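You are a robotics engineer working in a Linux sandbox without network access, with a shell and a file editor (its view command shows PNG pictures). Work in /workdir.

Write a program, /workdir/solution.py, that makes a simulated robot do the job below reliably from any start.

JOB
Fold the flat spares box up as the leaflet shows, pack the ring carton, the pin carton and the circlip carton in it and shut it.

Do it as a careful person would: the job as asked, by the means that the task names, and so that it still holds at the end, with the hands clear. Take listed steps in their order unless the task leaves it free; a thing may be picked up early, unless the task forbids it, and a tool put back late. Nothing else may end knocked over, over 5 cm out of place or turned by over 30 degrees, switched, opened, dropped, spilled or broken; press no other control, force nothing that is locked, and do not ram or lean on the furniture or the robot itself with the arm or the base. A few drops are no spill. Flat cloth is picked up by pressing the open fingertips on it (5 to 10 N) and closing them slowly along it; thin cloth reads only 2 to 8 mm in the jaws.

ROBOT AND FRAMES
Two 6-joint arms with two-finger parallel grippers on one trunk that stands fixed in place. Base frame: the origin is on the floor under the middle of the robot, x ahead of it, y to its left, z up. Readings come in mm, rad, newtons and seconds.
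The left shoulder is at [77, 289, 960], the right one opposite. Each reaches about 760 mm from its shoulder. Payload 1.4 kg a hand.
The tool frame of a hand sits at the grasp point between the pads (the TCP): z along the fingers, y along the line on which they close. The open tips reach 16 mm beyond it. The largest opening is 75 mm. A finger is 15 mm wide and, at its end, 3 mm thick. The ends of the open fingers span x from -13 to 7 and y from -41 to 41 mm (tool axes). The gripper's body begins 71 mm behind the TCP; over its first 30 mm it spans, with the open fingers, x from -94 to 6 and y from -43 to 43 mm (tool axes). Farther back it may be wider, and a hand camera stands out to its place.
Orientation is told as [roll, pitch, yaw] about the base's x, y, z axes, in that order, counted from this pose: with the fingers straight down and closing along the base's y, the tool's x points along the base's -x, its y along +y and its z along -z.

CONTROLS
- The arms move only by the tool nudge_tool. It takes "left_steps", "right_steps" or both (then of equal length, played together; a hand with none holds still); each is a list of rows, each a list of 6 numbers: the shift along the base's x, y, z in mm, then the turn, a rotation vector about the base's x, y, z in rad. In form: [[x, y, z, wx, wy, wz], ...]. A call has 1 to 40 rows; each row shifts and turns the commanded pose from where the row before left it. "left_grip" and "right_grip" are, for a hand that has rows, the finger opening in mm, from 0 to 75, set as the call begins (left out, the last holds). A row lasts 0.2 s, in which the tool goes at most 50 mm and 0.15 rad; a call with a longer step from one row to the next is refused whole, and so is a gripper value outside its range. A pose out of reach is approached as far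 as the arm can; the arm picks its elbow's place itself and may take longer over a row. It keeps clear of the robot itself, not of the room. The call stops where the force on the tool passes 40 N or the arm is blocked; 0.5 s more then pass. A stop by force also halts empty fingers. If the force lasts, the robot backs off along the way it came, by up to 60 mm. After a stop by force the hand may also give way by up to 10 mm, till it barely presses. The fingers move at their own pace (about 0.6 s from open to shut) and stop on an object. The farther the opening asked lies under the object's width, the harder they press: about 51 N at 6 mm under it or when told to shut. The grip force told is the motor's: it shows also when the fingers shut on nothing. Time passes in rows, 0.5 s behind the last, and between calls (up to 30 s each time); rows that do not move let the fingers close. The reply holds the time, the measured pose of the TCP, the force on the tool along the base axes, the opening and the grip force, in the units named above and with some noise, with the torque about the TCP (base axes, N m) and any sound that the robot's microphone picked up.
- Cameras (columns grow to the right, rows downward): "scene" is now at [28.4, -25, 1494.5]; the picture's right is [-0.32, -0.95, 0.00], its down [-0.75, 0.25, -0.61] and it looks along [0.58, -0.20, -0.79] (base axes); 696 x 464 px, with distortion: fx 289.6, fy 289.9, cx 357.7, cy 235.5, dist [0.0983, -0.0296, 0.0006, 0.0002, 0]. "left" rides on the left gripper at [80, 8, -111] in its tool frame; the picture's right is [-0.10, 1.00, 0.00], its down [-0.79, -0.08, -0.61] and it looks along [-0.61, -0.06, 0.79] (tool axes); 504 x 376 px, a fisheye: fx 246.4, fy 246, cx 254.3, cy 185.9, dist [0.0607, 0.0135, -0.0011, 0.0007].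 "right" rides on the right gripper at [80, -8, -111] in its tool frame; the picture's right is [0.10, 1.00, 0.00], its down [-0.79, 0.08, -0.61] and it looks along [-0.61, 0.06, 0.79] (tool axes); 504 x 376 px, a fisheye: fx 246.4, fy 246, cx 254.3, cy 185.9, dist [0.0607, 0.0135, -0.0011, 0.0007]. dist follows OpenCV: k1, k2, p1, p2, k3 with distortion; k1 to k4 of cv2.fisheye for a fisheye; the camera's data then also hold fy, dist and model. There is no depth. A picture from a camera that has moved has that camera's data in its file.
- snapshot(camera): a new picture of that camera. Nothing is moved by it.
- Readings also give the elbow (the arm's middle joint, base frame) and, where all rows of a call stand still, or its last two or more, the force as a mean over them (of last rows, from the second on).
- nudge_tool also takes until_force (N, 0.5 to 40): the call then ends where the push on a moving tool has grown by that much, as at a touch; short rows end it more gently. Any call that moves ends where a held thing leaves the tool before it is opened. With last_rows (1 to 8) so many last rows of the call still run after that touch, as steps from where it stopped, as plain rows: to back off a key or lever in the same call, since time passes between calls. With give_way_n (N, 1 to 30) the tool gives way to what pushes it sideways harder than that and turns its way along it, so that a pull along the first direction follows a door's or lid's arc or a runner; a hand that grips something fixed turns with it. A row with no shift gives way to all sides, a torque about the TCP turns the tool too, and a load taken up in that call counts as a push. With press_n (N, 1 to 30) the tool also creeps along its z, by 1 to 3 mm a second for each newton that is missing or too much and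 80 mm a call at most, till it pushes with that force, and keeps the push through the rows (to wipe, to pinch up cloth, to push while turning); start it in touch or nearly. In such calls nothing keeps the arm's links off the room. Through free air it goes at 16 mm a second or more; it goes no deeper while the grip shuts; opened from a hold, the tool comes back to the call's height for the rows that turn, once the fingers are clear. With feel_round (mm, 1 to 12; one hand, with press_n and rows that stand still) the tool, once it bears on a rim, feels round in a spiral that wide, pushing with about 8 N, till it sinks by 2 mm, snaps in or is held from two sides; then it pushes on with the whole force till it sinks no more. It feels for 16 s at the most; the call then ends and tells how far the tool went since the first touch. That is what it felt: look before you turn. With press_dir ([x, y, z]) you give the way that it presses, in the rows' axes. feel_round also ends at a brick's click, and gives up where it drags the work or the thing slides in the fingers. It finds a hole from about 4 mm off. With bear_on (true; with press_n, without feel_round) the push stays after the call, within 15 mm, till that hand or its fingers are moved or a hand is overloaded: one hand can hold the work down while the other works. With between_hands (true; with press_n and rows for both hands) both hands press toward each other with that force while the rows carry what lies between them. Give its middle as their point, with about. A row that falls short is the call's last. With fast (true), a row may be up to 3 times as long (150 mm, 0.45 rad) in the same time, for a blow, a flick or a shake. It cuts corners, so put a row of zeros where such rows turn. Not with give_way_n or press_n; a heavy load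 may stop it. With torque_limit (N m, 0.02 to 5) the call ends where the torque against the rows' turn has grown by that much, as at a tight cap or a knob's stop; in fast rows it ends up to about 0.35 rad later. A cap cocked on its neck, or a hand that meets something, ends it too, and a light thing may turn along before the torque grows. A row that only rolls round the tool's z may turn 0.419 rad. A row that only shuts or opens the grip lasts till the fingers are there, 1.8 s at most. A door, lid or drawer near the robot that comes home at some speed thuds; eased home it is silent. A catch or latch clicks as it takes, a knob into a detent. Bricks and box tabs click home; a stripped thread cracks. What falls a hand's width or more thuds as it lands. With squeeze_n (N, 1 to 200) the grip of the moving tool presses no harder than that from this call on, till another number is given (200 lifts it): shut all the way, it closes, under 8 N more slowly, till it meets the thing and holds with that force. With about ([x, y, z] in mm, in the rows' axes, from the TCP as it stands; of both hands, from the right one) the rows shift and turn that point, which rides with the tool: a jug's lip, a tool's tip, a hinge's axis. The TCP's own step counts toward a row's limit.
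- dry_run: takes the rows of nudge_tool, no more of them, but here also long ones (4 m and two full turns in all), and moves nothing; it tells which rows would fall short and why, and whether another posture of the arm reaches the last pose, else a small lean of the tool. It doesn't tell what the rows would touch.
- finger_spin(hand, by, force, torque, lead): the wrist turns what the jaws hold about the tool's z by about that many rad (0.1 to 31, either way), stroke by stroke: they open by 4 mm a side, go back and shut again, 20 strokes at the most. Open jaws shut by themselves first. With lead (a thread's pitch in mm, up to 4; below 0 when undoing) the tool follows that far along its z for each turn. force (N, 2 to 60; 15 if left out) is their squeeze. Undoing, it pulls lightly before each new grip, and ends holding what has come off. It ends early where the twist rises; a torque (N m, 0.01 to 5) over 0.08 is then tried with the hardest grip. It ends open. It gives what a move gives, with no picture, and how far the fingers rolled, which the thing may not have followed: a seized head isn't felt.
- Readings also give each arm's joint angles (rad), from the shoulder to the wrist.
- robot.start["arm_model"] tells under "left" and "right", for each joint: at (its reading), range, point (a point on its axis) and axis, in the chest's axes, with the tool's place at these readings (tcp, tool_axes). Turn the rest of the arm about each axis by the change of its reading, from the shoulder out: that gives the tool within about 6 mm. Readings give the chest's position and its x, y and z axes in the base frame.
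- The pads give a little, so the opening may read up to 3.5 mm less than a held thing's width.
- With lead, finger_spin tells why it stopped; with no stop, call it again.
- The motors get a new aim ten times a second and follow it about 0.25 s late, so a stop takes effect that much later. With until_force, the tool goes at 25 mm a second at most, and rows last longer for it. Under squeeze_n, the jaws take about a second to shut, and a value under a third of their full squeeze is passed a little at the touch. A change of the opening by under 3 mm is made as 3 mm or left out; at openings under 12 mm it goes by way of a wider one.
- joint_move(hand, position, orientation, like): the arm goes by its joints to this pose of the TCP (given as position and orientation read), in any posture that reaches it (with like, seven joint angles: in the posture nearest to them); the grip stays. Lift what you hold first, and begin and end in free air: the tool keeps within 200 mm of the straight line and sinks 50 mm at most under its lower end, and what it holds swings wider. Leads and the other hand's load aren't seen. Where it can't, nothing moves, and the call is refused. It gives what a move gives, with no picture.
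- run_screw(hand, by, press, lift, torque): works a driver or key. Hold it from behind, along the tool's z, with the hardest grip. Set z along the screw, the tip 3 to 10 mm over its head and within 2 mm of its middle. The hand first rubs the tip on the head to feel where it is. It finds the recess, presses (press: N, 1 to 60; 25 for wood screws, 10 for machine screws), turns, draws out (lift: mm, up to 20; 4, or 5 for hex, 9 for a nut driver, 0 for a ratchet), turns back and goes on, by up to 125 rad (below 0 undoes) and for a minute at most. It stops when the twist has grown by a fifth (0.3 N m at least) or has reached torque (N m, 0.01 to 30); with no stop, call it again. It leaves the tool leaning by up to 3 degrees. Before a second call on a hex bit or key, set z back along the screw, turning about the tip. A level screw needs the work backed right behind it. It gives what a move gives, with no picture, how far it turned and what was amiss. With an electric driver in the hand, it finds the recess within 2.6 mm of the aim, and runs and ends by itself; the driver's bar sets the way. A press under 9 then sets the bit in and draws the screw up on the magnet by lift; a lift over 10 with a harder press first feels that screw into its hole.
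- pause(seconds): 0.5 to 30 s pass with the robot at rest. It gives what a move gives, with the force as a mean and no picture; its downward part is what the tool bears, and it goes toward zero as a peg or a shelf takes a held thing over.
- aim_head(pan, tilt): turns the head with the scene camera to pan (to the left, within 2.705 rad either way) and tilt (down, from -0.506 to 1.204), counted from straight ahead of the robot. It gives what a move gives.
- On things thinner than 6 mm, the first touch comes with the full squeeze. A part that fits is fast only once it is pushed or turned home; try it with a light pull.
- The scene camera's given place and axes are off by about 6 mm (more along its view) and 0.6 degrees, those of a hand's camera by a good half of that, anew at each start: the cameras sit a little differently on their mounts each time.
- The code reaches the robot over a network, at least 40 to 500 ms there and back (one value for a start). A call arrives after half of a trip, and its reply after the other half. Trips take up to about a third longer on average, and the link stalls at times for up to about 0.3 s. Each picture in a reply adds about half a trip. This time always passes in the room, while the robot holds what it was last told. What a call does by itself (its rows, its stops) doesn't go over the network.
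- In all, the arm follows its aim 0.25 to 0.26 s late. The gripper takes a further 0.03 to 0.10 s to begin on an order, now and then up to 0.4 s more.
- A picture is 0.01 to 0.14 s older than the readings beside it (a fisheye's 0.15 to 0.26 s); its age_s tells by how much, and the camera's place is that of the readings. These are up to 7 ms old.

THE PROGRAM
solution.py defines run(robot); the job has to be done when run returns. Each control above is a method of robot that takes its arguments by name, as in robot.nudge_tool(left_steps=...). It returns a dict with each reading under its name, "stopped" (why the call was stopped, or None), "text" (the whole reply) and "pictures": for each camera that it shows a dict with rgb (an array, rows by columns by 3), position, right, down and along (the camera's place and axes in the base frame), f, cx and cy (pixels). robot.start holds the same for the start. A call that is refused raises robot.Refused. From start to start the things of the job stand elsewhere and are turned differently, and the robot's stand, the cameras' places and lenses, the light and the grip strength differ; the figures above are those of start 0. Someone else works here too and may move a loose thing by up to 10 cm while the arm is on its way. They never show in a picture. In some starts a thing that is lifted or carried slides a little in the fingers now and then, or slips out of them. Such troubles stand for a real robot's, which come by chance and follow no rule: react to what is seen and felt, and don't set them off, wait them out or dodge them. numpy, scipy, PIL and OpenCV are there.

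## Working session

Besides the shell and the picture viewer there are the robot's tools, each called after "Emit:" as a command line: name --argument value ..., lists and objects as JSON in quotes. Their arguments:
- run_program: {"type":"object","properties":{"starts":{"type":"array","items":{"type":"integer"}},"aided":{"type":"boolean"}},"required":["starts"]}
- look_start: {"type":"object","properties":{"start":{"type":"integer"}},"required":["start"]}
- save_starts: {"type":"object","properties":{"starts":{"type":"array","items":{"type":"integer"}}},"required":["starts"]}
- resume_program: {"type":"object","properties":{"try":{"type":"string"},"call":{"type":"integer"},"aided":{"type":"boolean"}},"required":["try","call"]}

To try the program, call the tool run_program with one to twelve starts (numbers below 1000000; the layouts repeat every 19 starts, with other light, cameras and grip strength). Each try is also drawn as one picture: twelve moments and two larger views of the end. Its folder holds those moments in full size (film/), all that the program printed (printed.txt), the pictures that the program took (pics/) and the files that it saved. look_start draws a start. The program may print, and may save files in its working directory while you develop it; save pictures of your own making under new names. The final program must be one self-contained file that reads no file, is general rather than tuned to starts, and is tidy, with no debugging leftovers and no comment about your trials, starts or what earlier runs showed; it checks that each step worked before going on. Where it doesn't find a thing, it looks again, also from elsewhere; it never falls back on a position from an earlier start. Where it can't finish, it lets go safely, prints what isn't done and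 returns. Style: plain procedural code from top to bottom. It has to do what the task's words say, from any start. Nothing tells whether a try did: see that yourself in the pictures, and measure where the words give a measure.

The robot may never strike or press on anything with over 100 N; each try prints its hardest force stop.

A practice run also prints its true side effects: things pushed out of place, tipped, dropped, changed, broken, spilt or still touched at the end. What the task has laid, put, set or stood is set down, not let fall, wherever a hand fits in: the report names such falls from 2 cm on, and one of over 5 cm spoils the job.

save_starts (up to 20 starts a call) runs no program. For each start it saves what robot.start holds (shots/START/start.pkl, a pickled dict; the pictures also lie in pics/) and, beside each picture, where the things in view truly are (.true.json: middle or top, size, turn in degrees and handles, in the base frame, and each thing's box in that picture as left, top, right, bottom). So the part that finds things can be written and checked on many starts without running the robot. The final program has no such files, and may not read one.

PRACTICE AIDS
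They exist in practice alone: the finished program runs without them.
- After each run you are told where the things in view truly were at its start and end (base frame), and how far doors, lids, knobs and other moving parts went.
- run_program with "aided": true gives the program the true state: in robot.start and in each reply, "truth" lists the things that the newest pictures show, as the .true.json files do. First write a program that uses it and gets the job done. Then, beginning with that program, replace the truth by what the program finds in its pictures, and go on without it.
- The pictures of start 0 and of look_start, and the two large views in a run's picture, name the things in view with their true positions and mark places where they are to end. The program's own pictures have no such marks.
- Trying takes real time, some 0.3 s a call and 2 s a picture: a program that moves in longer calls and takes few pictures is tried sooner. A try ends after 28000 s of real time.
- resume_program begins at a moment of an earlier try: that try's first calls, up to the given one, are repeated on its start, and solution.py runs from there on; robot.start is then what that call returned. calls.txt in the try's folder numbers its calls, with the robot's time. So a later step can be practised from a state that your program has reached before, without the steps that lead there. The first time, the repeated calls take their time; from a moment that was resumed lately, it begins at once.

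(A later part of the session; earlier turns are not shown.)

Emit:
run_program --starts '[195,214,233,189,208,190,194,193,185,191,197,198]' --aided true

```text
start 195: the program ran to its end; ended at 1563 s after 694 calls; force stops 0; side effects: none; picture: runs/127_start195/film.png
truly, at the start (base frame, mm): flat spares box middle [367.0, 73.0, 741.0], turned 40.0 degrees; ring carton middle [548.0, -103.0, 749.0], turned 148.0 degrees; flat spares box inside top [366.0, 74.0, 743.0], turned 40.0 degrees; pin carton middle [608.0, 44.0, 750.0], turned 177.0 degrees; circlip carton middle [419.0, -175.0, 749.0], turned 180.0 degrees; flat spares box back wall middle [306.0, 146.0, 741.0], turned to -0.0 degrees (shut 90.0, open 0.0); flat spares box left front ear middle [338.0, -79.0, 741.0], turned to -0.0 degrees (shut 90.0, open 0.0); flat spares box left back ear middle [214.0, 68.0, 741.0], turned to 0.0 degrees (shut 90.0, open 0.0); flat spares box left side middle [275.0, -5.0, 741.0], turned to 0.0 degrees (shut 90.0, open 0.0); flat spares box lid middle [247.0, 215.0, 741.0], turned to 0.0 degrees (shut 90.0, open 0.0); flat spares box right back ear middle [398.0, 223.0, 741.0], turned to 0.0 degrees (shut 90.0, open 0.0); flat spares box right side middle [460.0, 151.0, 741.0], turned to 0.0 degrees (shut 90.0, open 0.0); flat spares box left lid wing middle [161.0, 147.0, 741.0], turned to 0.0 degrees (shut 90.0, open 0.0); flat spares box front wall middle [429.0, 0.0, 741.0], turned to -0.0 degrees (shut 90.0, open 0.0); flat spares box inner wall middle [464.0, -42.0, 741.0], turned to 0.0 degrees (shut 90.0, open 0.0); flat spares box wall top middle [447.0, -21.0, 741.0], turned to -0.0 degrees (shut 90.0, open 0.0)
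truly, at the end (base frame, mm): flat spares box middle [391.0, -13.0, 741.0], turned 16.0 degrees; flat spares box inside top [390.0, -11.0, 743.0], turned 16.0 degrees; leaflet middle [443.0, 395.0, 873.0], turned -34.0 degrees; flat spares box wall top middle [410.0, -78.0, 790.0], turned to 80.1 degrees (shut 90.0, open 0.0); flat spares box front wall middle [411.0, -81.0, 766.0], turned to 89.5 degrees (shut 90.0, open 0.0); flat spares box inner wall middle [409.0, -75.0, 767.0], turned to 98.9 degrees (shut 90.0, open 0.0); flat spares box lid flap middle [408.0, -70.0, 765.0], turned to 85.1 degrees (shut 90.0, open 0.0); flat spares box back wall middle [370.0, 57.0, 766.0], turned to 87.5 degrees (shut 90.0, open 0.0); flat spares box left side middle [298.0, -40.0, 766.0], turned to 89.6 degrees (shut 90.0, open 0.0); flat spares box left lid wing middle [301.0, -34.0, 769.0], turned to 88.1 degrees (shut 90.0, open 0.0)
truly, parts that move: flat spares box back wall turns from 90 (shut) to 0 (open) degrees: -0 at the start, -0.7 to 90.6 on the way, 87.5 at the end; flat spares box left front ear turns from 90 (shut) to 0 (open) degrees: -0 at the start, -1.4 to 122.7 on the way, 89.6 at the end; flat spares box left back ear turns from 90 (shut) to 0 (open) degrees: 0 at the start, -1.4 to 150.2 on the way, 89.6 at the end; flat spares box left side turns from 90 (shut) to 0 (open) degrees: 0 at the start, 0 to 135 on the way, 89.6 at the end; flat spares box lid turns from 90 (shut) to 0 (open) degrees: 0 at the start, -0.6 to 94.6 on the way, 94.6 at the end; flat spares box right back ear turns from 90 (shut) to 0 (open) degrees: 0 at the start, -1.8 to 155.8 on the way, 92.1 at the end; flat spares box right side turns from 90 (shut) to 0 (open) degrees: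 0 at the start, 0 to 135.3 on the way, 88.8 at the end; flat spares box left lid wing turns from 90 (shut) to 0 (open) degrees: 0 at the start, 0 to 152.5 on the way, 88.1 at the end

start 214: the program ran to its end; ended at 1682 s after 808 calls; force stops 0; side effects: none; picture: runs/127_start214/film.png
truly, at the start (base frame, mm): flat spares box middle [367.0, 73.0, 741.0], turned 40.0 degrees; ring carton middle [548.0, -103.0, 749.0], turned 148.0 degrees; flat spares box inside top [366.0, 74.0, 743.0], turned 40.0 degrees; pin carton middle [608.0, 44.0, 750.0], turned 177.0 degrees; circlip carton middle [419.0, -175.0, 749.0], turned 180.0 degrees; flat spares box left front ear middle [338.0, -79.0, 741.0], turned to -0.0 degrees (shut 90.0, open 0.0); flat spares box left side middle [275.0, -5.0, 741.0], turned to 0.0 degrees (shut 90.0, open 0.0); flat spares box back wall middle [306.0, 146.0, 741.0], turned to -0.0 degrees (shut 90.0, open 0.0); flat spares box lid middle [247.0, 215.0, 741.0], turned to 0.0 degrees (shut 90.0, open 0.0); flat spares box left back ear middle [214.0, 68.0, 741.0], turned to 0.0 degrees (shut 90.0, open 0.0); flat spares box wall top middle [447.0, -21.0, 741.0], turned to -0.0 degrees (shut 90.0, open 0.0); flat spares box right back ear middle [398.0, 223.0, 741.0], turned to 0.0 degrees (shut 90.0, open 0.0); flat spares box front wall middle [429.0, 0.0, 741.0], turned to -0.0 degrees (shut 90.0, open 0.0); flat spares box inner wall middle [464.0, -42.0, 741.0], turned to 0.0 degrees (shut 90.0, open 0.0); flat spares box left lid wing middle [161.0, 147.0, 741.0], turned to 0.0 degrees (shut 90.0, open 0.0); flat spares box right lid wing middle [330.0, 289.0, 741.0], turned to 0.0 degrees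 (shut 90.0, open 0.0)
truly, at the end (base frame, mm): flat spares box middle [427.0, 40.0, 741.0], turned 28.0 degrees; flat spares box inside top [426.0, 41.0, 743.0], turned 28.0 degrees; leaflet middle [447.0, 398.0, 873.0], turned -34.0 degrees; flat spares box back wall middle [393.0, 104.0, 766.0], turned to 87.5 degrees (shut 90.0, open 0.0); flat spares box lid middle [424.0, 46.0, 787.0], turned to 95.0 degrees (shut 90.0, open 0.0)
truly, parts that move: flat spares box left front ear turns from 90 (shut) to 0 (open) degrees: -0 at the start, -2.3 to 141 on the way, 89.6 at the end; flat spares box left side turns from 90 (shut) to 0 (open) degrees: 0 at the start, 0 to 135.5 on the way, 89.7 at the end; flat spares box back wall turns from 90 (shut) to 0 (open) degrees: -0 at the start, -0.4 to 90.6 on the way, 87.5 at the end; flat spares box lid turns from 90 (shut) to 0 (open) degrees: 0 at the start, -0.2 to 95 on the way, 95 at the end; flat spares box left back ear turns from 90 (shut) to 0 (open) degrees: 0 at the start, -2.3 to 144.6 on the way, 89.4 at the end; flat spares box wall top turns from 90 (shut) to 0 (open) degrees: -0 at the start, -0.5 to 98.1 on the way, 90.2 at the end; flat spares box right back ear turns from 90 (shut) to 0 (open) degrees: 0 at the start, -1.7 to 159.5 on the way, 94.1 at the end; flat spares box front wall turns from 90 (shut) to 0 (open) degrees: -0 at the start, -0.1 to 102.2 on the way, 89.4 at the end

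start 233: the program ran to its end; ended at 1340 s after 647 calls; force stops 0; side effects: none; picture: runs/127_start233/film.png
truly, at the start (base frame, mm): flat spares box middle [367.0, 73.0, 741.0], turned 40.0 degrees; ring carton middle [548.0, -103.0, 749.0], turned 148.0 degrees; flat spares box inside top [366.0, 74.0, 743.0], turned 40.0 degrees; pin carton middle [608.0, 44.0, 750.0], turned 177.0 degrees; circlip carton middle [419.0, -175.0, 749.0], turned 180.0 degrees; flat spares box left front ear middle [338.0, -79.0, 741.0], turned to -0.0 degrees (shut 90.0, open 0.0); flat spares box left back ear middle [214.0, 68.0, 741.0], turned to 0.0 degrees (shut 90.0, open 0.0); flat spares box inner wall middle [464.0, -42.0, 741.0], turned to 0.0 degrees (shut 90.0, open 0.0); flat spares box wall top middle [447.0, -21.0, 741.0], turned to -0.0 degrees (shut 90.0, open 0.0); flat spares box back wall middle [306.0, 146.0, 741.0], turned to -0.0 degrees (shut 90.0, open 0.0); flat spares box left side middle [275.0, -5.0, 741.0], turned to 0.0 degrees (shut 90.0, open 0.0); flat spares box front wall middle [429.0, 0.0, 741.0], turned to -0.0 degrees (shut 90.0, open 0.0); flat spares box left lid wing middle [161.0, 147.0, 741.0], turned to 0.0 degrees (shut 90.0, open 0.0); flat spares box lid middle [247.0, 215.0, 741.0], turned to 0.0 degrees (shut 90.0, open 0.0); flat spares box right back ear middle [398.0, 223.0, 741.0], turned to 0.0 degrees (shut 90.0, open 0.0); flat spares box lid flap middle [192.0, 281.0, 741.0], turned to 0.0 degrees (shut 90.0, open 0.0)
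truly, at the end (base frame, mm): flat spares box middle [387.0, -7.0, 741.0], turned 12.0 degrees; flat spares box inside top [386.0, -6.0, 743.0], turned 12.0 degrees; leaflet middle [444.0, 395.0, 873.0], turned -34.0 degrees; flat spares box wall top middle [401.0, -74.0, 790.0], turned to 80.1 degrees (shut 90.0, open 0.0); flat spares box front wall middle [401.0, -78.0, 766.0], turned to 89.5 degrees (shut 90.0, open 0.0); flat spares box back wall middle [372.0, 64.0, 766.0], turned to 87.4 degrees (shut 90.0, open 0.0); flat spares box inner wall middle [400.0, -71.0, 767.0], turned to 98.9 degrees (shut 90.0, open 0.0); flat spares box lid flap middle [399.0, -66.0, 767.0], turned to 85.9 degrees (shut 90.0, open 0.0); flat spares box left back ear middle [305.0, 45.0, 766.0], turned to 89.5 degrees (shut 90.0, open 0.0)
truly, parts that move: flat spares box left front ear turns from 90 (shut) to 0 (open) degrees: -0 at the start, -3.2 to 130.5 on the way, 90 at the end; flat spares box left back ear turns from 90 (shut) to 0 (open) degrees: 0 at the start, -3.2 to 153.3 on the way, 89.5 at the end; flat spares box inner wall turns from 90 (shut) to 0 (open) degrees: 0 at the start, -0.1 to 107.2 on the way, 98.9 at the end; flat spares box wall top turns from 90 (shut) to 0 (open) degrees: -0 at the start, -0 to 96.4 on the way, 80.1 at the end; flat spares box back wall turns from 90 (shut) to 0 (open) degrees: -0 at the start, -1 to 90.6 on the way, 87.4 at the end; flat spares box left side turns from 90 (shut) to 0 (open) degrees: 0 at the start, 0 to 136.1 on the way, 89.5 at the end; flat spares box front wall turns from 90 (shut) to 0 (open) degrees: -0 at the start, -0.1 to 97.3 on the way, 89.5 at the end; flat spares box left lid wing turns from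 90 (shut) to 0 (open) degrees: 0 at the start, -0.1 to 154.9 on the way, 88.7 at the end

start 189: the program ran to its end; ended at 1571 s after 640 calls; force stops 0; side effects: none; picture: runs/127_start189/film.png
truly, at the start (base frame, mm): flat spares box middle [338.0, 138.0, 741.0], turned 24.0 degrees; ring carton middle [473.0, -67.0, 749.0], turned -132.0 degrees; flat spares box inside top [338.0, 140.0, 743.0], turned 24.0 degrees; pin carton middle [530.0, -123.0, 750.0], turned 74.0 degrees; circlip carton middle [567.0, -29.0, 749.0], turned 55.0 degrees; flat spares box left side middle [228.0, 90.0, 741.0], turned to 0.0 degrees (shut 90.0, open 0.0); flat spares box back wall middle [300.0, 226.0, 741.0], turned to -0.0 degrees (shut 90.0, open 0.0); flat spares box front wall middle [377.0, 51.0, 741.0], turned to -0.0 degrees (shut 90.0, open 0.0); flat spares box left back ear middle [190.0, 177.0, 741.0], turned to 0.0 degrees (shut 90.0, open 0.0); flat spares box wall top middle [388.0, 26.0, 741.0], turned to -0.0 degrees (shut 90.0, open 0.0); flat spares box left front ear middle [267.0, 1.0, 741.0], turned to -0.0 degrees (shut 90.0, open 0.0); flat spares box right side middle [449.0, 187.0, 741.0], turned to 0.0 degrees (shut 90.0, open 0.0); flat spares box inner wall middle [399.0, 1.0, 741.0], turned to -0.0 degrees (shut 90.0, open 0.0); flat spares box right back ear middle [410.0, 274.0, 741.0], turned to 0.0 degrees (shut 90.0, open 0.0); flat spares box lid middle [263.0, 309.0, 741.0], turned to -0.0 degrees (shut 90.0, open 0.0); flat spares box right front ear middle [488.0, 98.0, 741.0], turned to -0.0 degrees (shut 90.0, open 0.0)
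truly, at the end (base frame, mm): flat spares box inside top [429.0, 51.0, 743.0], turned 28.0 degrees; leaflet middle [532.0, 431.0, 873.0], turned -46.0 degrees; flat spares box back wall middle [396.0, 114.0, 766.0], turned to 87.5 degrees (shut 90.0, open 0.0); flat spares box lid middle [427.0, 56.0, 787.0], turned to 94.4 degrees (shut 90.0, open 0.0); flat spares box right side middle [515.0, 95.0, 766.0], turned to 89.7 degrees (shut 90.0, open 0.0)
truly, parts that move: flat spares box left side turns from 90 (shut) to 0 (open) degrees: 0 at the start, 0 to 134.7 on the way, 89.7 at the end; flat spares box back wall turns from 90 (shut) to 0 (open) degrees: -0 at the start, -0.8 to 90.6 on the way, 87.5 at the end; flat spares box front wall turns from 90 (shut) to 0 (open) degrees: -0 at the start, -0 to 99.3 on the way, 89.5 at the end; flat spares box left back ear turns from 90 (shut) to 0 (open) degrees: 0 at the start, -1.1 to 154.5 on the way, 89.6 at the end; flat spares box wall top turns from 90 (shut) to 0 (open) degrees: -0 at the start, -0 to 98.8 on the way, 82.6 at the end; flat spares box left front ear turns from 90 (shut) to 0 (open) degrees: -0 at the start, -1.1 to 128.8 on the way, 89.6 at the end; flat spares box right side turns from 90 (shut) to 0 (open) degrees: 0 at the start, 0 to 134.6 on the way, 89.7 at the end; flat spares box inner wall turns from 90 (shut) to 0 (open) degrees: -0 at the start, -1.4 to 109.7 on the way, 96.5 at the end

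start 208: the program ran to its end; ended at 1637 s after 709 calls; force stops 1, the hardest at 40 N; side effects: none; picture: runs/127_start208/film.png
truly, at the start (base frame, mm): flat spares box middle [338.0, 138.0, 741.0], turned 24.0 degrees; ring carton middle [473.0, -67.0, 749.0], turned -132.0 degrees; flat spares box inside top [338.0, 140.0, 743.0], turned 24.0 degrees; pin carton middle [530.0, -123.0, 750.0], turned 74.0 degrees; circlip carton middle [567.0, -29.0, 749.0], turned 55.0 degrees; flat spares box back wall middle [300.0, 226.0, 741.0], turned to -0.0 degrees (shut 90.0, open 0.0); flat spares box right side middle [449.0, 187.0, 741.0], turned to 0.0 degrees (shut 90.0, open 0.0); flat spares box right back ear middle [410.0, 274.0, 741.0], turned to 0.0 degrees (shut 90.0, open 0.0); flat spares box front wall middle [377.0, 51.0, 741.0], turned to -0.0 degrees (shut 90.0, open 0.0); flat spares box lid middle [263.0, 309.0, 741.0], turned to -0.0 degrees (shut 90.0, open 0.0); flat spares box left side middle [228.0, 90.0, 741.0], turned to 0.0 degrees (shut 90.0, open 0.0); flat spares box left back ear middle [190.0, 177.0, 741.0], turned to 0.0 degrees (shut 90.0, open 0.0); flat spares box right lid wing middle [363.0, 356.0, 741.0], turned to 0.0 degrees (shut 90.0, open 0.0); flat spares box right front ear middle [488.0, 98.0, 741.0], turned to -0.0 degrees (shut 90.0, open 0.0); flat spares box wall top middle [388.0, 26.0, 741.0], turned to -0.0 degrees (shut 90.0, open 0.0); flat spares box inner wall middle [399.0, 1.0, 741.0], turned to -0.0 degrees (shut 90.0, open 0.0)
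truly, at the end (base frame, mm): flat spares box inside top [431.0, 46.0, 743.0], turned 1.0 degrees; leaflet middle [553.0, 443.0, 873.0], turned -45.0 degrees; flat spares box left back ear middle [360.0, 111.0, 766.0], turned to 89.6 degrees (shut 90.0, open 0.0); flat spares box back wall middle [430.0, 117.0, 766.0], turned to 87.5 degrees (shut 90.0, open 0.0); flat spares box left lid wing middle [338.0, 47.0, 769.0], turned to 88.0 degrees (shut 90.0, open 0.0); flat spares box lid middle [431.0, 51.0, 787.0], turned to 94.5 degrees (shut 90.0, open 0.0); flat spares box left side middle [334.0, 42.0, 766.0], turned to 89.6 degrees (shut 90.0, open 0.0); flat spares box wall top middle [432.0, -25.0, 790.0], turned to 81.9 degrees (shut 90.0, open 0.0)
truly, parts that move: flat spares box back wall turns from 90 (shut) to 0 (open) degrees: -0 at the start, -0.5 to 90.6 on the way, 87.5 at the end; flat spares box right side turns from 90 (shut) to 0 (open) degrees: 0 at the start, 0 to 134.3 on the way, 88.8 at the end; flat spares box right back ear turns from 90 (shut) to 0 (open) degrees: 0 at the start, -0.3 to 153.8 on the way, 91.1 at the end; flat spares box front wall turns from 90 (shut) to 0 (open) degrees: -0 at the start, -0 to 104 on the way, 89.5 at the end; flat spares box lid turns from 90 (shut) to 0 (open) degrees: -0 at the start, -0.2 to 94.5 on the way, 94.5 at the end; flat spares box left side turns from 90 (shut) to 0 (open) degrees: 0 at the start, 0 to 136.4 on the way, 89.6 at the end; flat spares box left back ear turns from 90 (shut) to 0 (open) degrees: 0 at the start, -3.9 to 155.4 on the way, 89.6 at the end; flat spares box right lid wing turns from 90 (shut) to 0 (open) degrees: 0 at the start, -0.4 to 155.6 on the way, 89.6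 at the end

start 190: the program ran to its end; ended at 1537 s after 691 calls; force stops 0; side effects: none; picture: runs/127_start190/film.png
truly, at the start (base frame, mm): flat spares box middle [484.0, 100.0, 741.0], turned -9.0 degrees; ring carton middle [482.0, -226.0, 749.0], turned -63.0 degrees; flat spares box inside top [484.0, 102.0, 743.0], turned -9.0 degrees; pin carton middle [589.0, -179.0, 750.0], turned -159.0 degrees; circlip carton middle [415.0, -128.0, 749.0], turned 177.0 degrees; flat spares box left side middle [365.0, 118.0, 741.0], turned to 0.0 degrees (shut 90.0, open 0.0); flat spares box left front ear middle [350.0, 22.0, 741.0], turned to -0.0 degrees (shut 90.0, open 0.0); flat spares box left back ear middle [379.0, 212.0, 741.0], turned to 0.0 degrees (shut 90.0, open 0.0); flat spares box inner wall middle [462.0, -48.0, 741.0], turned to -0.0 degrees (shut 90.0, open 0.0); flat spares box wall top middle [466.0, -21.0, 741.0], turned to -0.0 degrees (shut 90.0, open 0.0); flat spares box front wall middle [470.0, 6.0, 741.0], turned to -0.0 degrees (shut 90.0, open 0.0); flat spares box back wall middle [498.0, 195.0, 741.0], turned to -0.0 degrees (shut 90.0, open 0.0); flat spares box left lid wing middle [403.0, 304.0, 741.0], turned to 0.0 degrees (shut 90.0, open 0.0); flat spares box lid middle [511.0, 285.0, 741.0], turned to -0.0 degrees (shut 90.0, open 0.0); flat spares box right front ear middle [589.0, -14.0, 741.0], turned to -0.0 degrees (shut 90.0, open 0.0); flat spares box right side middle [603.0, 82.0, 741.0], turned to 0.0 degrees (shut 90.0, open 0.0)
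truly, at the end (base frame, mm): flat spares box inside top [446.0, 50.0, 743.0], turned 0.0 degrees; flat spares box left back ear middle [376.0, 116.0, 766.0], turned to 89.4 degrees (shut 90.0, open 0.0); flat spares box back wall middle [445.0, 121.0, 766.0], turned to 87.4 degrees (shut 90.0, open 0.0); flat spares box left lid wing middle [353.0, 52.0, 770.0], turned to 89.0 degrees (shut 90.0, open 0.0); flat spares box lid middle [446.0, 55.0, 788.0], turned to 93.9 degrees (shut 90.0, open 0.0); flat spares box left side middle [349.0, 48.0, 766.0], turned to 89.5 degrees (shut 90.0, open 0.0)
truly, parts that move: flat spares box left side turns from 90 (shut) to 0 (open) degrees: 0 at the start, 0 to 131.3 on the way, 89.5 at the end; flat spares box left front ear turns from 90 (shut) to 0 (open) degrees: -0 at the start, -0 to 123.7 on the way, 89.6 at the end; flat spares box left back ear turns from 90 (shut) to 0 (open) degrees: 0 at the start, 0 to 153.8 on the way, 89.4 at the end; flat spares box inner wall turns from 90 (shut) to 0 (open) degrees: -0 at the start, -1.3 to 108.5 on the way, 98.7 at the end; flat spares box wall top turns from 90 (shut) to 0 (open) degrees: -0 at the start, -0 to 97.2 on the way, 80.3 at the end; flat spares box front wall turns from 90 (shut) to 0 (open) degrees: -0 at the start, -0 to 96 on the way, 89.5 at the end; flat spares box back wall turns from 90 (shut) to 0 (open) degrees: -0 at the start, -0.2 to 90.5 on the way, 87.4 at the end; flat spares box left lid wing turns from 90 (shut) to 0 (open) degrees: 0 at the start, -0.2 to 154.6 on the way, 89 at the end

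start 194: the program ran to its end; ended at 1332 s after 653 calls; force stops 0; side effects: none; picture: runs/127_start194/film.png
truly, at the start (base frame, mm): flat spares box middle [372.0, 136.0, 741.0], turned 2.0 degrees; ring carton middle [448.0, -132.0, 749.0], turned 167.0 degrees; flat spares box inside top [372.0, 137.0, 743.0], turned 2.0 degrees; pin carton middle [535.0, -189.0, 750.0], turned -83.0 degrees; circlip carton middle [525.0, -75.0, 749.0], turned -74.0 degrees; flat spares box left side middle [251.0, 132.0, 741.0], turned to 0.0 degrees (shut 90.0, open 0.0); flat spares box left front ear middle [255.0, 34.0, 741.0], turned to -0.0 degrees (shut 90.0, open 0.0); flat spares box front wall middle [375.0, 40.0, 741.0], turned to -0.0 degrees (shut 90.0, open 0.0); flat spares box left back ear middle [248.0, 227.0, 741.0], turned to 0.0 degrees (shut 90.0, open 0.0); flat spares box wall top middle [376.0, 13.0, 741.0], turned to -0.0 degrees (shut 90.0, open 0.0); flat spares box inner wall middle [377.0, -14.0, 741.0], turned to -0.0 degrees (shut 90.0, open 0.0); flat spares box back wall middle [369.0, 231.0, 741.0], turned to -0.0 degrees (shut 90.0, open 0.0); flat spares box left lid wing middle [255.0, 321.0, 741.0], turned to 0.0 degrees (shut 90.0, open 0.0); flat spares box right side middle [492.0, 140.0, 741.0], turned to 0.0 degrees (shut 90.0, open 0.0); flat spares box right front ear middle [496.0, 42.0, 741.0], turned to -0.0 degrees (shut 90.0, open 0.0); flat spares box lid middle [365.0, 322.0, 741.0], turned to -0.0 degrees (shut 90.0, open 0.0)
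truly, at the end (base frame, mm): flat spares box middle [420.0, 58.0, 741.0], turned 1.0 degrees; flat spares box inside top [420.0, 59.0, 743.0], turned 1.0 degrees; flat spares box left back ear middle [349.0, 125.0, 766.0], turned to 89.6 degrees (shut 90.0, open 0.0); flat spares box back wall middle [418.0, 130.0, 766.0], turned to 87.5 degrees (shut 90.0, open 0.0); flat spares box left lid wing middle [327.0, 61.0, 769.0], turned to 88.1 degrees (shut 90.0, open 0.0); flat spares box lid middle [420.0, 65.0, 787.0], turned to 94.8 degrees (shut 90.0, open 0.0); flat spares box left side middle [323.0, 56.0, 766.0], turned to 89.6 degrees (shut 90.0, open 0.0)
truly, parts that move: flat spares box left side turns from 90 (shut) to 0 (open) degrees: 0 at the start, 0 to 131.1 on the way, 89.6 at the end; flat spares box left front ear turns from 90 (shut) to 0 (open) degrees: -0 at the start, -0 to 134 on the way, 89.6 at the end; flat spares box front wall turns from 90 (shut) to 0 (open) degrees: -0 at the start, -0 to 100.3 on the way, 89.4 at the end; flat spares box left back ear turns from 90 (shut) to 0 (open) degrees: 0 at the start, 0 to 156.5 on the way, 89.6 at the end; flat spares box wall top turns from 90 (shut) to 0 (open) degrees: -0 at the start, -0 to 97.5 on the way, 83.8 at the end; flat spares box inner wall turns from 90 (shut) to 0 (open) degrees: -0 at the start, -1.3 to 108.7 on the way, 95.3 at the end; flat spares box back wall turns from 90 (shut) to 0 (open) degrees: -0 at the start, -0.2 to 90.6 on the way, 87.5 at the end; flat spares box left lid wing turns from 90 (shut) to 0 (open) degrees: 0 at the start, 0 to 153.5 on the way, 88.1 at the end

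start 193: the program ran to its end; ended at 1413 s after 654 calls; force stops 0; side effects: none; picture: runs/127_start193/film.png
truly, at the start (base frame, mm): flat spares box middle [465.0, 247.0, 741.0], turned -160.0 degrees; ring carton middle [431.0, -119.0, 749.0], turned -96.0 degrees; flat spares box inside top [466.0, 245.0, 743.0], turned -160.0 degrees; pin carton middle [531.0, -169.0, 750.0], turned 56.0 degrees; circlip carton middle [362.0, -14.0, 749.0], turned 164.0 degrees; flat spares box right side middle [352.0, 205.0, 741.0], turned to 0.0 degrees (shut 90.0, open 0.0); flat spares box right front ear middle [318.0, 297.0, 741.0], turned to -0.0 degrees (shut 90.0, open 0.0); flat spares box right back ear middle [385.0, 116.0, 741.0], turned to 0.0 degrees (shut 90.0, open 0.0); flat spares box right lid wing middle [427.0, 31.0, 741.0], turned to 0.0 degrees (shut 90.0, open 0.0); flat spares box front wall middle [432.0, 337.0, 741.0], turned to -0.0 degrees (shut 90.0, open 0.0); flat spares box back wall middle [498.0, 157.0, 741.0], turned to -0.0 degrees (shut 90.0, open 0.0); flat spares box wall top middle [422.0, 363.0, 741.0], turned to -0.0 degrees (shut 90.0, open 0.0); flat spares box inner wall middle [413.0, 388.0, 741.0], turned to 0.0 degrees (shut 90.0, open 0.0); flat spares box lid middle [530.0, 72.0, 741.0], turned to 0.0 degrees (shut 90.0, open 0.0); flat spares box left side middle [578.0, 289.0, 741.0], turned to 0.0 degrees (shut 90.0, open 0.0); flat spares box left front ear middle [544.0, 380.0, 741.0], turned to -0.0 degrees (shut 90.0, open 0.0)
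truly, at the end (base frame, mm): flat spares box inside top [429.0, 44.0, 743.0], turned 0.0 degrees; flat spares box left back ear middle [359.0, 110.0, 766.0], turned to 89.7 degrees (shut 90.0, open 0.0); flat spares box back wall middle [429.0, 115.0, 766.0], turned to 87.5 degrees (shut 90.0, open 0.0); flat spares box left lid wing middle [336.0, 46.0, 770.0], turned to 87.8 degrees (shut 90.0, open 0.0); flat spares box lid middle [429.0, 49.0, 788.0], turned to 94.0 degrees (shut 90.0, open 0.0); flat spares box left side middle [332.0, 42.0, 766.0], turned to 89.6 degrees (shut 90.0, open 0.0)
truly, parts that move: flat spares box right side turns from 90 (shut) to 0 (open) degrees: 0 at the start, 0 to 134.5 on the way, 89.3 at the end; flat spares box right front ear turns from 90 (shut) to 0 (open) degrees: -0 at the start, -0.6 to 139.4 on the way, 89.6 at the end; flat spares box right back ear turns from 90 (shut) to 0 (open) degrees: 0 at the start, -0.6 to 157.8 on the way, 92.3 at the end; flat spares box right lid wing turns from 90 (shut) to 0 (open) degrees: 0 at the start, -0.6 to 156.2 on the way, 89.4 at the end; flat spares box front wall turns from 90 (shut) to 0 (open) degrees: -0 at the start, -0 to 103.4 on the way, 89.4 at the end; flat spares box back wall turns from 90 (shut) to 0 (open) degrees: -0 at the start, -0.9 to 90.6 on the way, 87.5 at the end; flat spares box wall top turns from 90 (shut) to 0 (open) degrees: -0 at the start, -0 to 98.4 on the way, 89.8 at the end; flat spares box inner wall turns from 90 (shut) to 0 (open) degrees: 0 at the start, 0 to 109.2 on the way, 89.4 at the end

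start 185: the program ran to its end; ended at 1411 s after 670 calls; force stops 0; side effects: none; picture: runs/127_start185/film.png
truly, at the start (base frame, mm): flat spares box middle [301.0, 43.0, 741.0], turned 7.0 degrees; ring carton middle [238.0, -277.0, 749.0], turned -94.0 degrees; flat spares box inside top [301.0, 45.0, 743.0], turned 7.0 degrees; pin carton middle [200.0, -173.0, 750.0], turned 138.0 degrees; circlip carton middle [333.0, -280.0, 749.0], turned -172.0 degrees; flat spares box front wall middle [312.0, -52.0, 741.0], turned to -0.0 degrees (shut 90.0, open 0.0); flat spares box left side middle [181.0, 29.0, 741.0], turned to 0.0 degrees (shut 90.0, open 0.0); flat spares box wall top middle [315.0, -79.0, 741.0], turned to -0.0 degrees (shut 90.0, open 0.0); flat spares box back wall middle [290.0, 138.0, 741.0], turned to -0.0 degrees (shut 90.0, open 0.0); flat spares box left front ear middle [192.0, -68.0, 741.0], turned to -0.0 degrees (shut 90.0, open 0.0); flat spares box inner wall middle [318.0, -106.0, 741.0], turned to -0.0 degrees (shut 90.0, open 0.0); flat spares box left back ear middle [170.0, 124.0, 741.0], turned to 0.0 degrees (shut 90.0, open 0.0); flat spares box right side middle [421.0, 57.0, 741.0], turned to 0.0 degrees (shut 90.0, open 0.0); flat spares box right front ear middle [432.0, -40.0, 741.0], turned to -0.0 degrees (shut 90.0, open 0.0); flat spares box right back ear middle [410.0, 151.0, 741.0], turned to 0.0 degrees (shut 90.0, open 0.0); flat spares box lid middle [280.0, 228.0, 741.0], turned to -0.0 degrees (shut 90.0, open 0.0)
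truly, at the end (base frame, mm): flat spares box middle [398.0, 38.0, 741.0], turned 2.0 degrees; flat spares box inside top [398.0, 40.0, 743.0], turned 2.0 degrees; flat spares box left back ear middle [326.0, 105.0, 766.0], turned to 89.4 degrees (shut 90.0, open 0.0); flat spares box back wall middle [396.0, 111.0, 766.0], turned to 87.4 degrees (shut 90.0, open 0.0); flat spares box lid middle [397.0, 45.0, 788.0], turned to 93.7 degrees (shut 90.0, open 0.0); flat spares box left lid wing middle [305.0, 40.0, 770.0], turned to 88.3 degrees (shut 90.0, open 0.0); flat spares box left side middle [301.0, 35.0, 766.0], turned to 89.7 degrees (shut 90.0, open 0.0); leaflet middle [612.0, 131.0, 873.0], turned -87.0 degrees; flat spares box wall top middle [399.0, -30.0, 790.0], turned to 81.4 degrees (shut 90.0, open 0.0)
truly, parts that move: flat spares box front wall turns from 90 (shut) to 0 (open) degrees: -0 at the start, -0 to 96.6 on the way, 89.5 at the end; flat spares box left side turns from 90 (shut) to 0 (open) degrees: 0 at the start, 0 to 135.9 on the way, 89.7 at the end; flat spares box wall top turns from 90 (shut) to 0 (open) degrees: -0 at the start, -0 to 99.2 on the way, 81.4 at the end; flat spares box back wall turns from 90 (shut) to 0 (open) degrees: -0 at the start, -0.8 to 90.6 on the way, 87.4 at the end; flat spares box left front ear turns from 90 (shut) to 0 (open) degrees: -0 at the start, -2.8 to 128.8 on the way, 89.6 at the end; flat spares box inner wall turns from 90 (shut) to 0 (open) degrees: -0 at the start, -0 to 109.4 on the way, 97.7 at the end; flat spares box left back ear turns from 90 (shut) to 0 (open) degrees: 0 at the start, -2.8 to 155 on the way, 89.4 at the end; flat spares box right side turns from 90 (shut)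 to 0 (open) degrees: 0 at the start, 0 to 135 on the way, 88.8 at the end

start 191: the program ran to its end; ended at 1620 s after 677 calls; force stops 0; side effects: none; picture: runs/127_start191/film.png
truly, at the start (base frame, mm): flat spares box middle [490.0, 120.0, 741.0], turned 4.0 degrees; ring carton middle [612.0, -178.0, 749.0], turned -52.0 degrees; flat spares box inside top [490.0, 122.0, 743.0], turned 4.0 degrees; pin carton middle [485.0, -88.0, 750.0], turned 15.0 degrees; circlip carton middle [445.0, -173.0, 749.0], turned -140.0 degrees; flat spares box left side middle [370.0, 112.0, 741.0], turned to 0.0 degrees (shut 90.0, open 0.0); flat spares box left back ear middle [364.0, 207.0, 741.0], turned to 0.0 degrees (shut 90.0, open 0.0); flat spares box left front ear middle [376.0, 15.0, 741.0], turned to -0.0 degrees (shut 90.0, open 0.0); flat spares box left lid wing middle [368.0, 302.0, 741.0], turned to 0.0 degrees (shut 90.0, open 0.0); flat spares box back wall middle [484.0, 216.0, 741.0], turned to -0.0 degrees (shut 90.0, open 0.0); flat spares box inner wall middle [500.0, -30.0, 741.0], turned to -0.0 degrees (shut 90.0, open 0.0); flat spares box wall top middle [498.0, -3.0, 741.0], turned to -0.0 degrees (shut 90.0, open 0.0); flat spares box front wall middle [497.0, 25.0, 741.0], turned to -0.0 degrees (shut 90.0, open 0.0); flat spares box lid middle [478.0, 306.0, 741.0], turned to 0.0 degrees (shut 90.0, open 0.0); flat spares box lid flap middle [473.0, 392.0, 741.0], turned to 0.0 degrees (shut 90.0, open 0.0); flat spares box right side middle [611.0, 128.0, 741.0], turned to 0.0 degrees (shut 90.0, open 0.0)
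truly, at the end (base frame, mm): flat spares box inside top [446.0, 50.0, 743.0], turned -1.0 degrees; flat spares box left back ear middle [377.0, 117.0, 766.0], turned to 89.4 degrees (shut 90.0, open 0.0); flat spares box back wall middle [446.0, 121.0, 766.0], turned to 87.4 degrees (shut 90.0, open 0.0); flat spares box left lid wing middle [353.0, 53.0, 771.0], turned to 88.8 degrees (shut 90.0, open 0.0); flat spares box lid middle [446.0, 55.0, 789.0], turned to 93.0 degrees (shut 90.0, open 0.0); flat spares box left side middle [349.0, 49.0, 766.0], turned to 89.5 degrees (shut 90.0, open 0.0)
truly, parts that move: flat spares box left side turns from 90 (shut) to 0 (open) degrees: 0 at the start, 0 to 135 on the way, 89.5 at the end; flat spares box left back ear turns from 90 (shut) to 0 (open) degrees: 0 at the start, -1.4 to 151.8 on the way, 89.4 at the end; flat spares box left front ear turns from 90 (shut) to 0 (open) degrees: -0 at the start, -1.4 to 127.3 on the way, 89.6 at the end; flat spares box left lid wing turns from 90 (shut) to 0 (open) degrees: 0 at the start, -0.2 to 154.2 on the way, 88.8 at the end; flat spares box back wall turns from 90 (shut) to 0 (open) degrees: -0 at the start, -0.4 to 90.6 on the way, 87.4 at the end; flat spares box inner wall turns from 90 (shut) to 0 (open) degrees: -0 at the start, -1.1 to 109.6 on the way, 98.7 at the end; flat spares box wall top turns from 90 (shut) to 0 (open) degrees: -0 at the start, -0 to 98.7 on the way, 80.4 at the end; flat spares box front wall turns from 90 (shut) to 0 (open) degrees: -0 at the start, -0 to 98.7 on the way, 89.5 at the end

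start 197: the program ran to its end; ended at 1366 s after 663 calls; force stops 0; side effects: none; picture: runs/127_start197/film.png
truly, at the start (base frame, mm): flat spares box middle [509.0, 208.0, 741.0], turned 13.0 degrees; ring carton middle [574.0, -42.0, 749.0], turned 146.0 degrees; flat spares box inside top [509.0, 210.0, 743.0], turned 13.0 degrees; pin carton middle [499.0, -83.0, 750.0], turned 90.0 degrees; circlip carton middle [517.0, -164.0, 749.0], turned 143.0 degrees; flat spares box left side middle [392.0, 181.0, 741.0], turned to 0.0 degrees (shut 90.0, open 0.0); flat spares box left back ear middle [370.0, 274.0, 741.0], turned to 0.0 degrees (shut 90.0, open 0.0); flat spares box left front ear middle [414.0, 86.0, 741.0], turned to -0.0 degrees (shut 90.0, open 0.0); flat spares box left lid wing middle [359.0, 368.0, 741.0], turned to 0.0 degrees (shut 90.0, open 0.0); flat spares box back wall middle [488.0, 301.0, 741.0], turned to -0.0 degrees (shut 90.0, open 0.0); flat spares box front wall middle [531.0, 115.0, 741.0], turned to -0.0 degrees (shut 90.0, open 0.0); flat spares box wall top middle [537.0, 88.0, 741.0], turned to -0.0 degrees (shut 90.0, open 0.0); flat spares box inner wall middle [543.0, 62.0, 741.0], turned to 0.0 degrees (shut 90.0, open 0.0); flat spares box lid middle [467.0, 390.0, 741.0], turned to 0.0 degrees (shut 90.0, open 0.0); flat spares box right side middle [627.0, 235.0, 741.0], turned to 0.0 degrees (shut 90.0, open 0.0); flat spares box lid flap middle [448.0, 473.0, 741.0], turned to 0.0 degrees (shut 90.0, open 0.0)
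truly, at the end (base frame, mm): flat spares box middle [418.0, 74.0, 741.0], turned -6.0 degrees; flat spares box inside top [418.0, 75.0, 743.0], turned -6.0 degrees; flat spares box left back ear middle [355.0, 149.0, 766.0], turned to 89.7 degrees (shut 90.0, open 0.0); flat spares box back wall middle [425.0, 146.0, 766.0], turned to 87.5 degrees (shut 90.0, open 0.0); flat spares box left lid wing middle [326.0, 88.0, 768.0], turned to 88.7 degrees (shut 90.0, open 0.0); flat spares box left side middle [322.0, 83.0, 766.0], turned to 89.7 degrees (shut 90.0, open 0.0); flat spares box lid middle [418.0, 81.0, 786.0], turned to 95.3 degrees (shut 90.0, open 0.0)
truly, parts that move: flat spares box left side turns from 90 (shut) to 0 (open) degrees: 0 at the start, 0 to 135.5 on the way, 89.7 at the end; flat spares box left back ear turns from 90 (shut) to 0 (open) degrees: 0 at the start, -2.3 to 156.4 on the way, 89.7 at the end; flat spares box left front ear turns from 90 (shut) to 0 (open) degrees: -0 at the start, -2.3 to 129.3 on the way, 89.6 at the end; flat spares box left lid wing turns from 90 (shut) to 0 (open) degrees: 0 at the start, -0.7 to 155.4 on the way, 88.7 at the end; flat spares box back wall turns from 90 (shut) to 0 (open) degrees: -0 at the start, -0.7 to 90.6 on the way, 87.5 at the end; flat spares box front wall turns from 90 (shut) to 0 (open) degrees: -0 at the start, -0 to 99.4 on the way, 89.5 at the end; flat spares box wall top turns from 90 (shut) to 0 (open) degrees: -0 at the start, -0 to 98.1 on the way, 80.4 at the end; flat spares box inner wall turns from 90 (shut) to 0 (open) degrees: 0 at the start, -1 to 110.3 on the way, 98.6 at the end

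start 198: the program ran to its end; ended at 1668 s after 715 calls; force stops 0; side effects: none; picture: runs/127_start198/film.png
truly, at the start (base frame, mm): flat spares box middle [317.0, 106.0, 741.0], turned -22.0 degrees; ring carton middle [224.0, -187.0, 749.0], turned -103.0 degrees; flat spares box inside top [318.0, 108.0, 743.0], turned -22.0 degrees; pin carton middle [206.0, -80.0, 750.0], turned -97.0 degrees; circlip carton middle [395.0, -174.0, 749.0], turned -171.0 degrees; flat spares box inner wall middle [262.0, -33.0, 741.0], turned to -0.0 degrees (shut 90.0, open 0.0); flat spares box wall top middle [272.0, -8.0, 741.0], turned to -0.0 degrees (shut 90.0, open 0.0); flat spares box right front ear middle [394.0, -28.0, 741.0], turned to -0.0 degrees (shut 90.0, open 0.0); flat spares box front wall middle [282.0, 17.0, 741.0], turned to -0.0 degrees (shut 90.0, open 0.0); flat spares box left side middle [205.0, 151.0, 741.0], turned to 0.0 degrees (shut 90.0, open 0.0); flat spares box left front ear middle [170.0, 60.0, 741.0], turned to -0.0 degrees (shut 90.0, open 0.0); flat spares box right side middle [430.0, 62.0, 741.0], turned to 0.0 degrees (shut 90.0, open 0.0); flat spares box back wall middle [353.0, 195.0, 741.0], turned to -0.0 degrees (shut 90.0, open 0.0); flat spares box left back ear middle [240.0, 239.0, 741.0], turned to 0.0 degrees (shut 90.0, open 0.0); flat spares box right back ear middle [464.0, 151.0, 741.0], turned to 0.0 degrees (shut 90.0, open 0.0); flat spares box lid middle [386.0, 280.0, 741.0], turned to -0.0 degrees (shut 90.0, open 0.0)
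truly, at the end (base frame, mm): flat spares box inside top [413.0, 47.0, 743.0], turned 0.0 degrees; flat spares box left back ear middle [343.0, 113.0, 766.0], turned to 89.7 degrees (shut 90.0, open 0.0); flat spares box back wall middle [412.0, 118.0, 766.0], turned to 87.5 degrees (shut 90.0, open 0.0); leaflet middle [634.0, 200.0, 873.0], turned -90.0 degrees; flat spares box lid middle [413.0, 52.0, 787.0], turned to 94.6 degrees (shut 90.0, open 0.0); flat spares box left lid wing middle [320.0, 49.0, 769.0], turned to 88.7 degrees (shut 90.0, open 0.0); flat spares box left side middle [316.0, 45.0, 766.0], turned to 89.7 degrees (shut 90.0, open 0.0); flat spares box wall top middle [413.0, -23.0, 790.0], turned to 82.0 degrees (shut 90.0, open 0.0)
truly, parts that move: flat spares box inner wall turns from 90 (shut) to 0 (open) degrees: -0 at the start, -0 to 107.5 on the way, 97.1 at the end; flat spares box wall top turns from 90 (shut) to 0 (open) degrees: -0 at the start, -0 to 96.3 on the way, 82 at the end; flat spares box right front ear turns from 90 (shut) to 0 (open) degrees: -0 at the start, -2.6 to 128.3 on the way, 89.6 at the end; flat spares box front wall turns from 90 (shut) to 0 (open) degrees: -0 at the start, -0.1 to 96.7 on the way, 89.5 at the end; flat spares box left side turns from 90 (shut) to 0 (open) degrees: 0 at the start, 0 to 132.9 on the way, 89.7 at the end; flat spares box left front ear turns from 90 (shut) to 0 (open) degrees: -0 at the start, -0.1 to 130.9 on the way, 89.6 at the end; flat spares box right side turns from 90 (shut) to 0 (open) degrees: 0 at the start, 0 to 135.7 on the way, 89.7 at the end; flat spares box back wall turns from 90 (shut) to 0 (open) degrees: -0 at the start, -0.1 to 90.6 on the way,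 87.5 at the end
```

```bash
cd /workdir; ./p "" 150 '!!|--- (end|fail)|Error|thud|stopped in'
```

```text
== 127_start185
--- end at call 670, clock 1410
== 127_start189
--- end at call 640, clock 1570
== 127_start190
--- end at call 691, clock 1536
== 127_start191
--- end at call 677, clock 1619
== 127_start193
   [95] stopped in row 16 (left hand): the held thing left the tool; the commanded pose is now the measured one
 120 !! the box does not look as it should  s- 52
--- end at call 654, clock 1412
== 127_start194
--- end at call 653, clock 1332
== 127_start195
   [183] stopped in row 4 (left hand): the held thing left the tool; the commanded pose is now the measured one
 555 !! the left hand cannot reach where it is needed 
--- end at call 694, clock 1562
== 127_start197
--- end at call 663, clock 1365
== 127_start198
--- end at call 715, clock 1666
== 127_start208
   [335] stopped in row 2 (right hand): the force on the tool passed its limit at 40 N (the readings are from after the stop); the commanded pose is n
   [449] the left forearm leant on something, up to 22 N | stopped in row 5 (left hand): the arm was blocked (hand on something outside); the commande
   [450] the left forearm leant on something, up to 26 N | stopped in row 4 (left hand): the arm was blocked; the commanded pose is now the measured o
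 450 !! the left hand was stopped at the box 
--- end at call 709, clock 1635
== 127_start214
   [699] stopped in row 4 (right hand): the held thing left the tool; the commanded pose is now the measured one
 700 !! a carton is not in the jaws 
--- end at call 808, clock 1682
== 127_start233
--- end at call 647, clock 1339
```

```bash
cd /workdir && ls && wc -l src/*.py && grep -n "call 4[2-5][0-9]\|^4[2-5][0-9]" runs/127_start208/calls.txt | head -60
```

```text
build.py
dev
p
pic.png
pic1.png
pics
runs
shots
solution.py
src
start0
   303 src/a_base.py
   226 src/b_state.py
   298 src/c_vision.py
   159 src/d_things.py
   200 src/e_motion.py
   216 src/f_clear.py
   189 src/g_survey.py
   174 src/h_hold.py
   271 src/i_fold.py
    72 src/i_pry.py
   209 src/j_slide.py
   330 src/k_walls.py
   196 src/l_lid.py
   216 src/m_pack.py
   235 src/n_shut.py
    93 src/z_dev.py
  3387 total
420:420 1036.0 s nudge_tool
421:421 1041.6 s nudge_tool
422:422 1042.8 s nudge_tool
423:423 1044.4 s nudge_tool
424:424 1046.0 s nudge_tool
425:425 1047.5 s aim_head
426:426 1047.8 s snapshot
427:427 1053.2 s nudge_tool
428:428 1058.6 s nudge_tool
429:429 1061.7 s nudge_tool
430:430 1064.9 s nudge_tool
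431:431 1065.2 s snapshot
432:432 1067.5 s nudge_tool
433:433 1068.7 s nudge_tool
434:434 1071.1 s nudge_tool
435:435 1072.7 s nudge_tool
436:436 1074.3 s nudge_tool
437:437 1076.0 s nudge_tool
438:438 1077.6 s nudge_tool
439:439 1080.4 s pause
440:440 1082.4 s nudge_tool
441:441 1082.7 s snapshot
442:442 1083.2 s snapshot
443:443 1083.7 s snapshot
444:444 1088.3 s nudge_tool
445:445 1090.3 s nudge_tool
446:446 1093.3 s nudge_tool
447:447 1097.0 s nudge_tool
448:448 1097.3 s snapshot
449:449 1099.5 s nudge_tool
450:450 1101.0 s nudge_tool
451:451 1102.6 s nudge_tool
452:452 1104.6 s nudge_tool
453:453 1107.8 s nudge_tool
454:454 1112.8 s nudge_tool
455:455 1114.2 s aim_head
456:456 1114.5 s snapshot
457:457 1114.9 s snapshot
458:458 1115.4 s snapshot
459:459 1131.8 s nudge_tool
```

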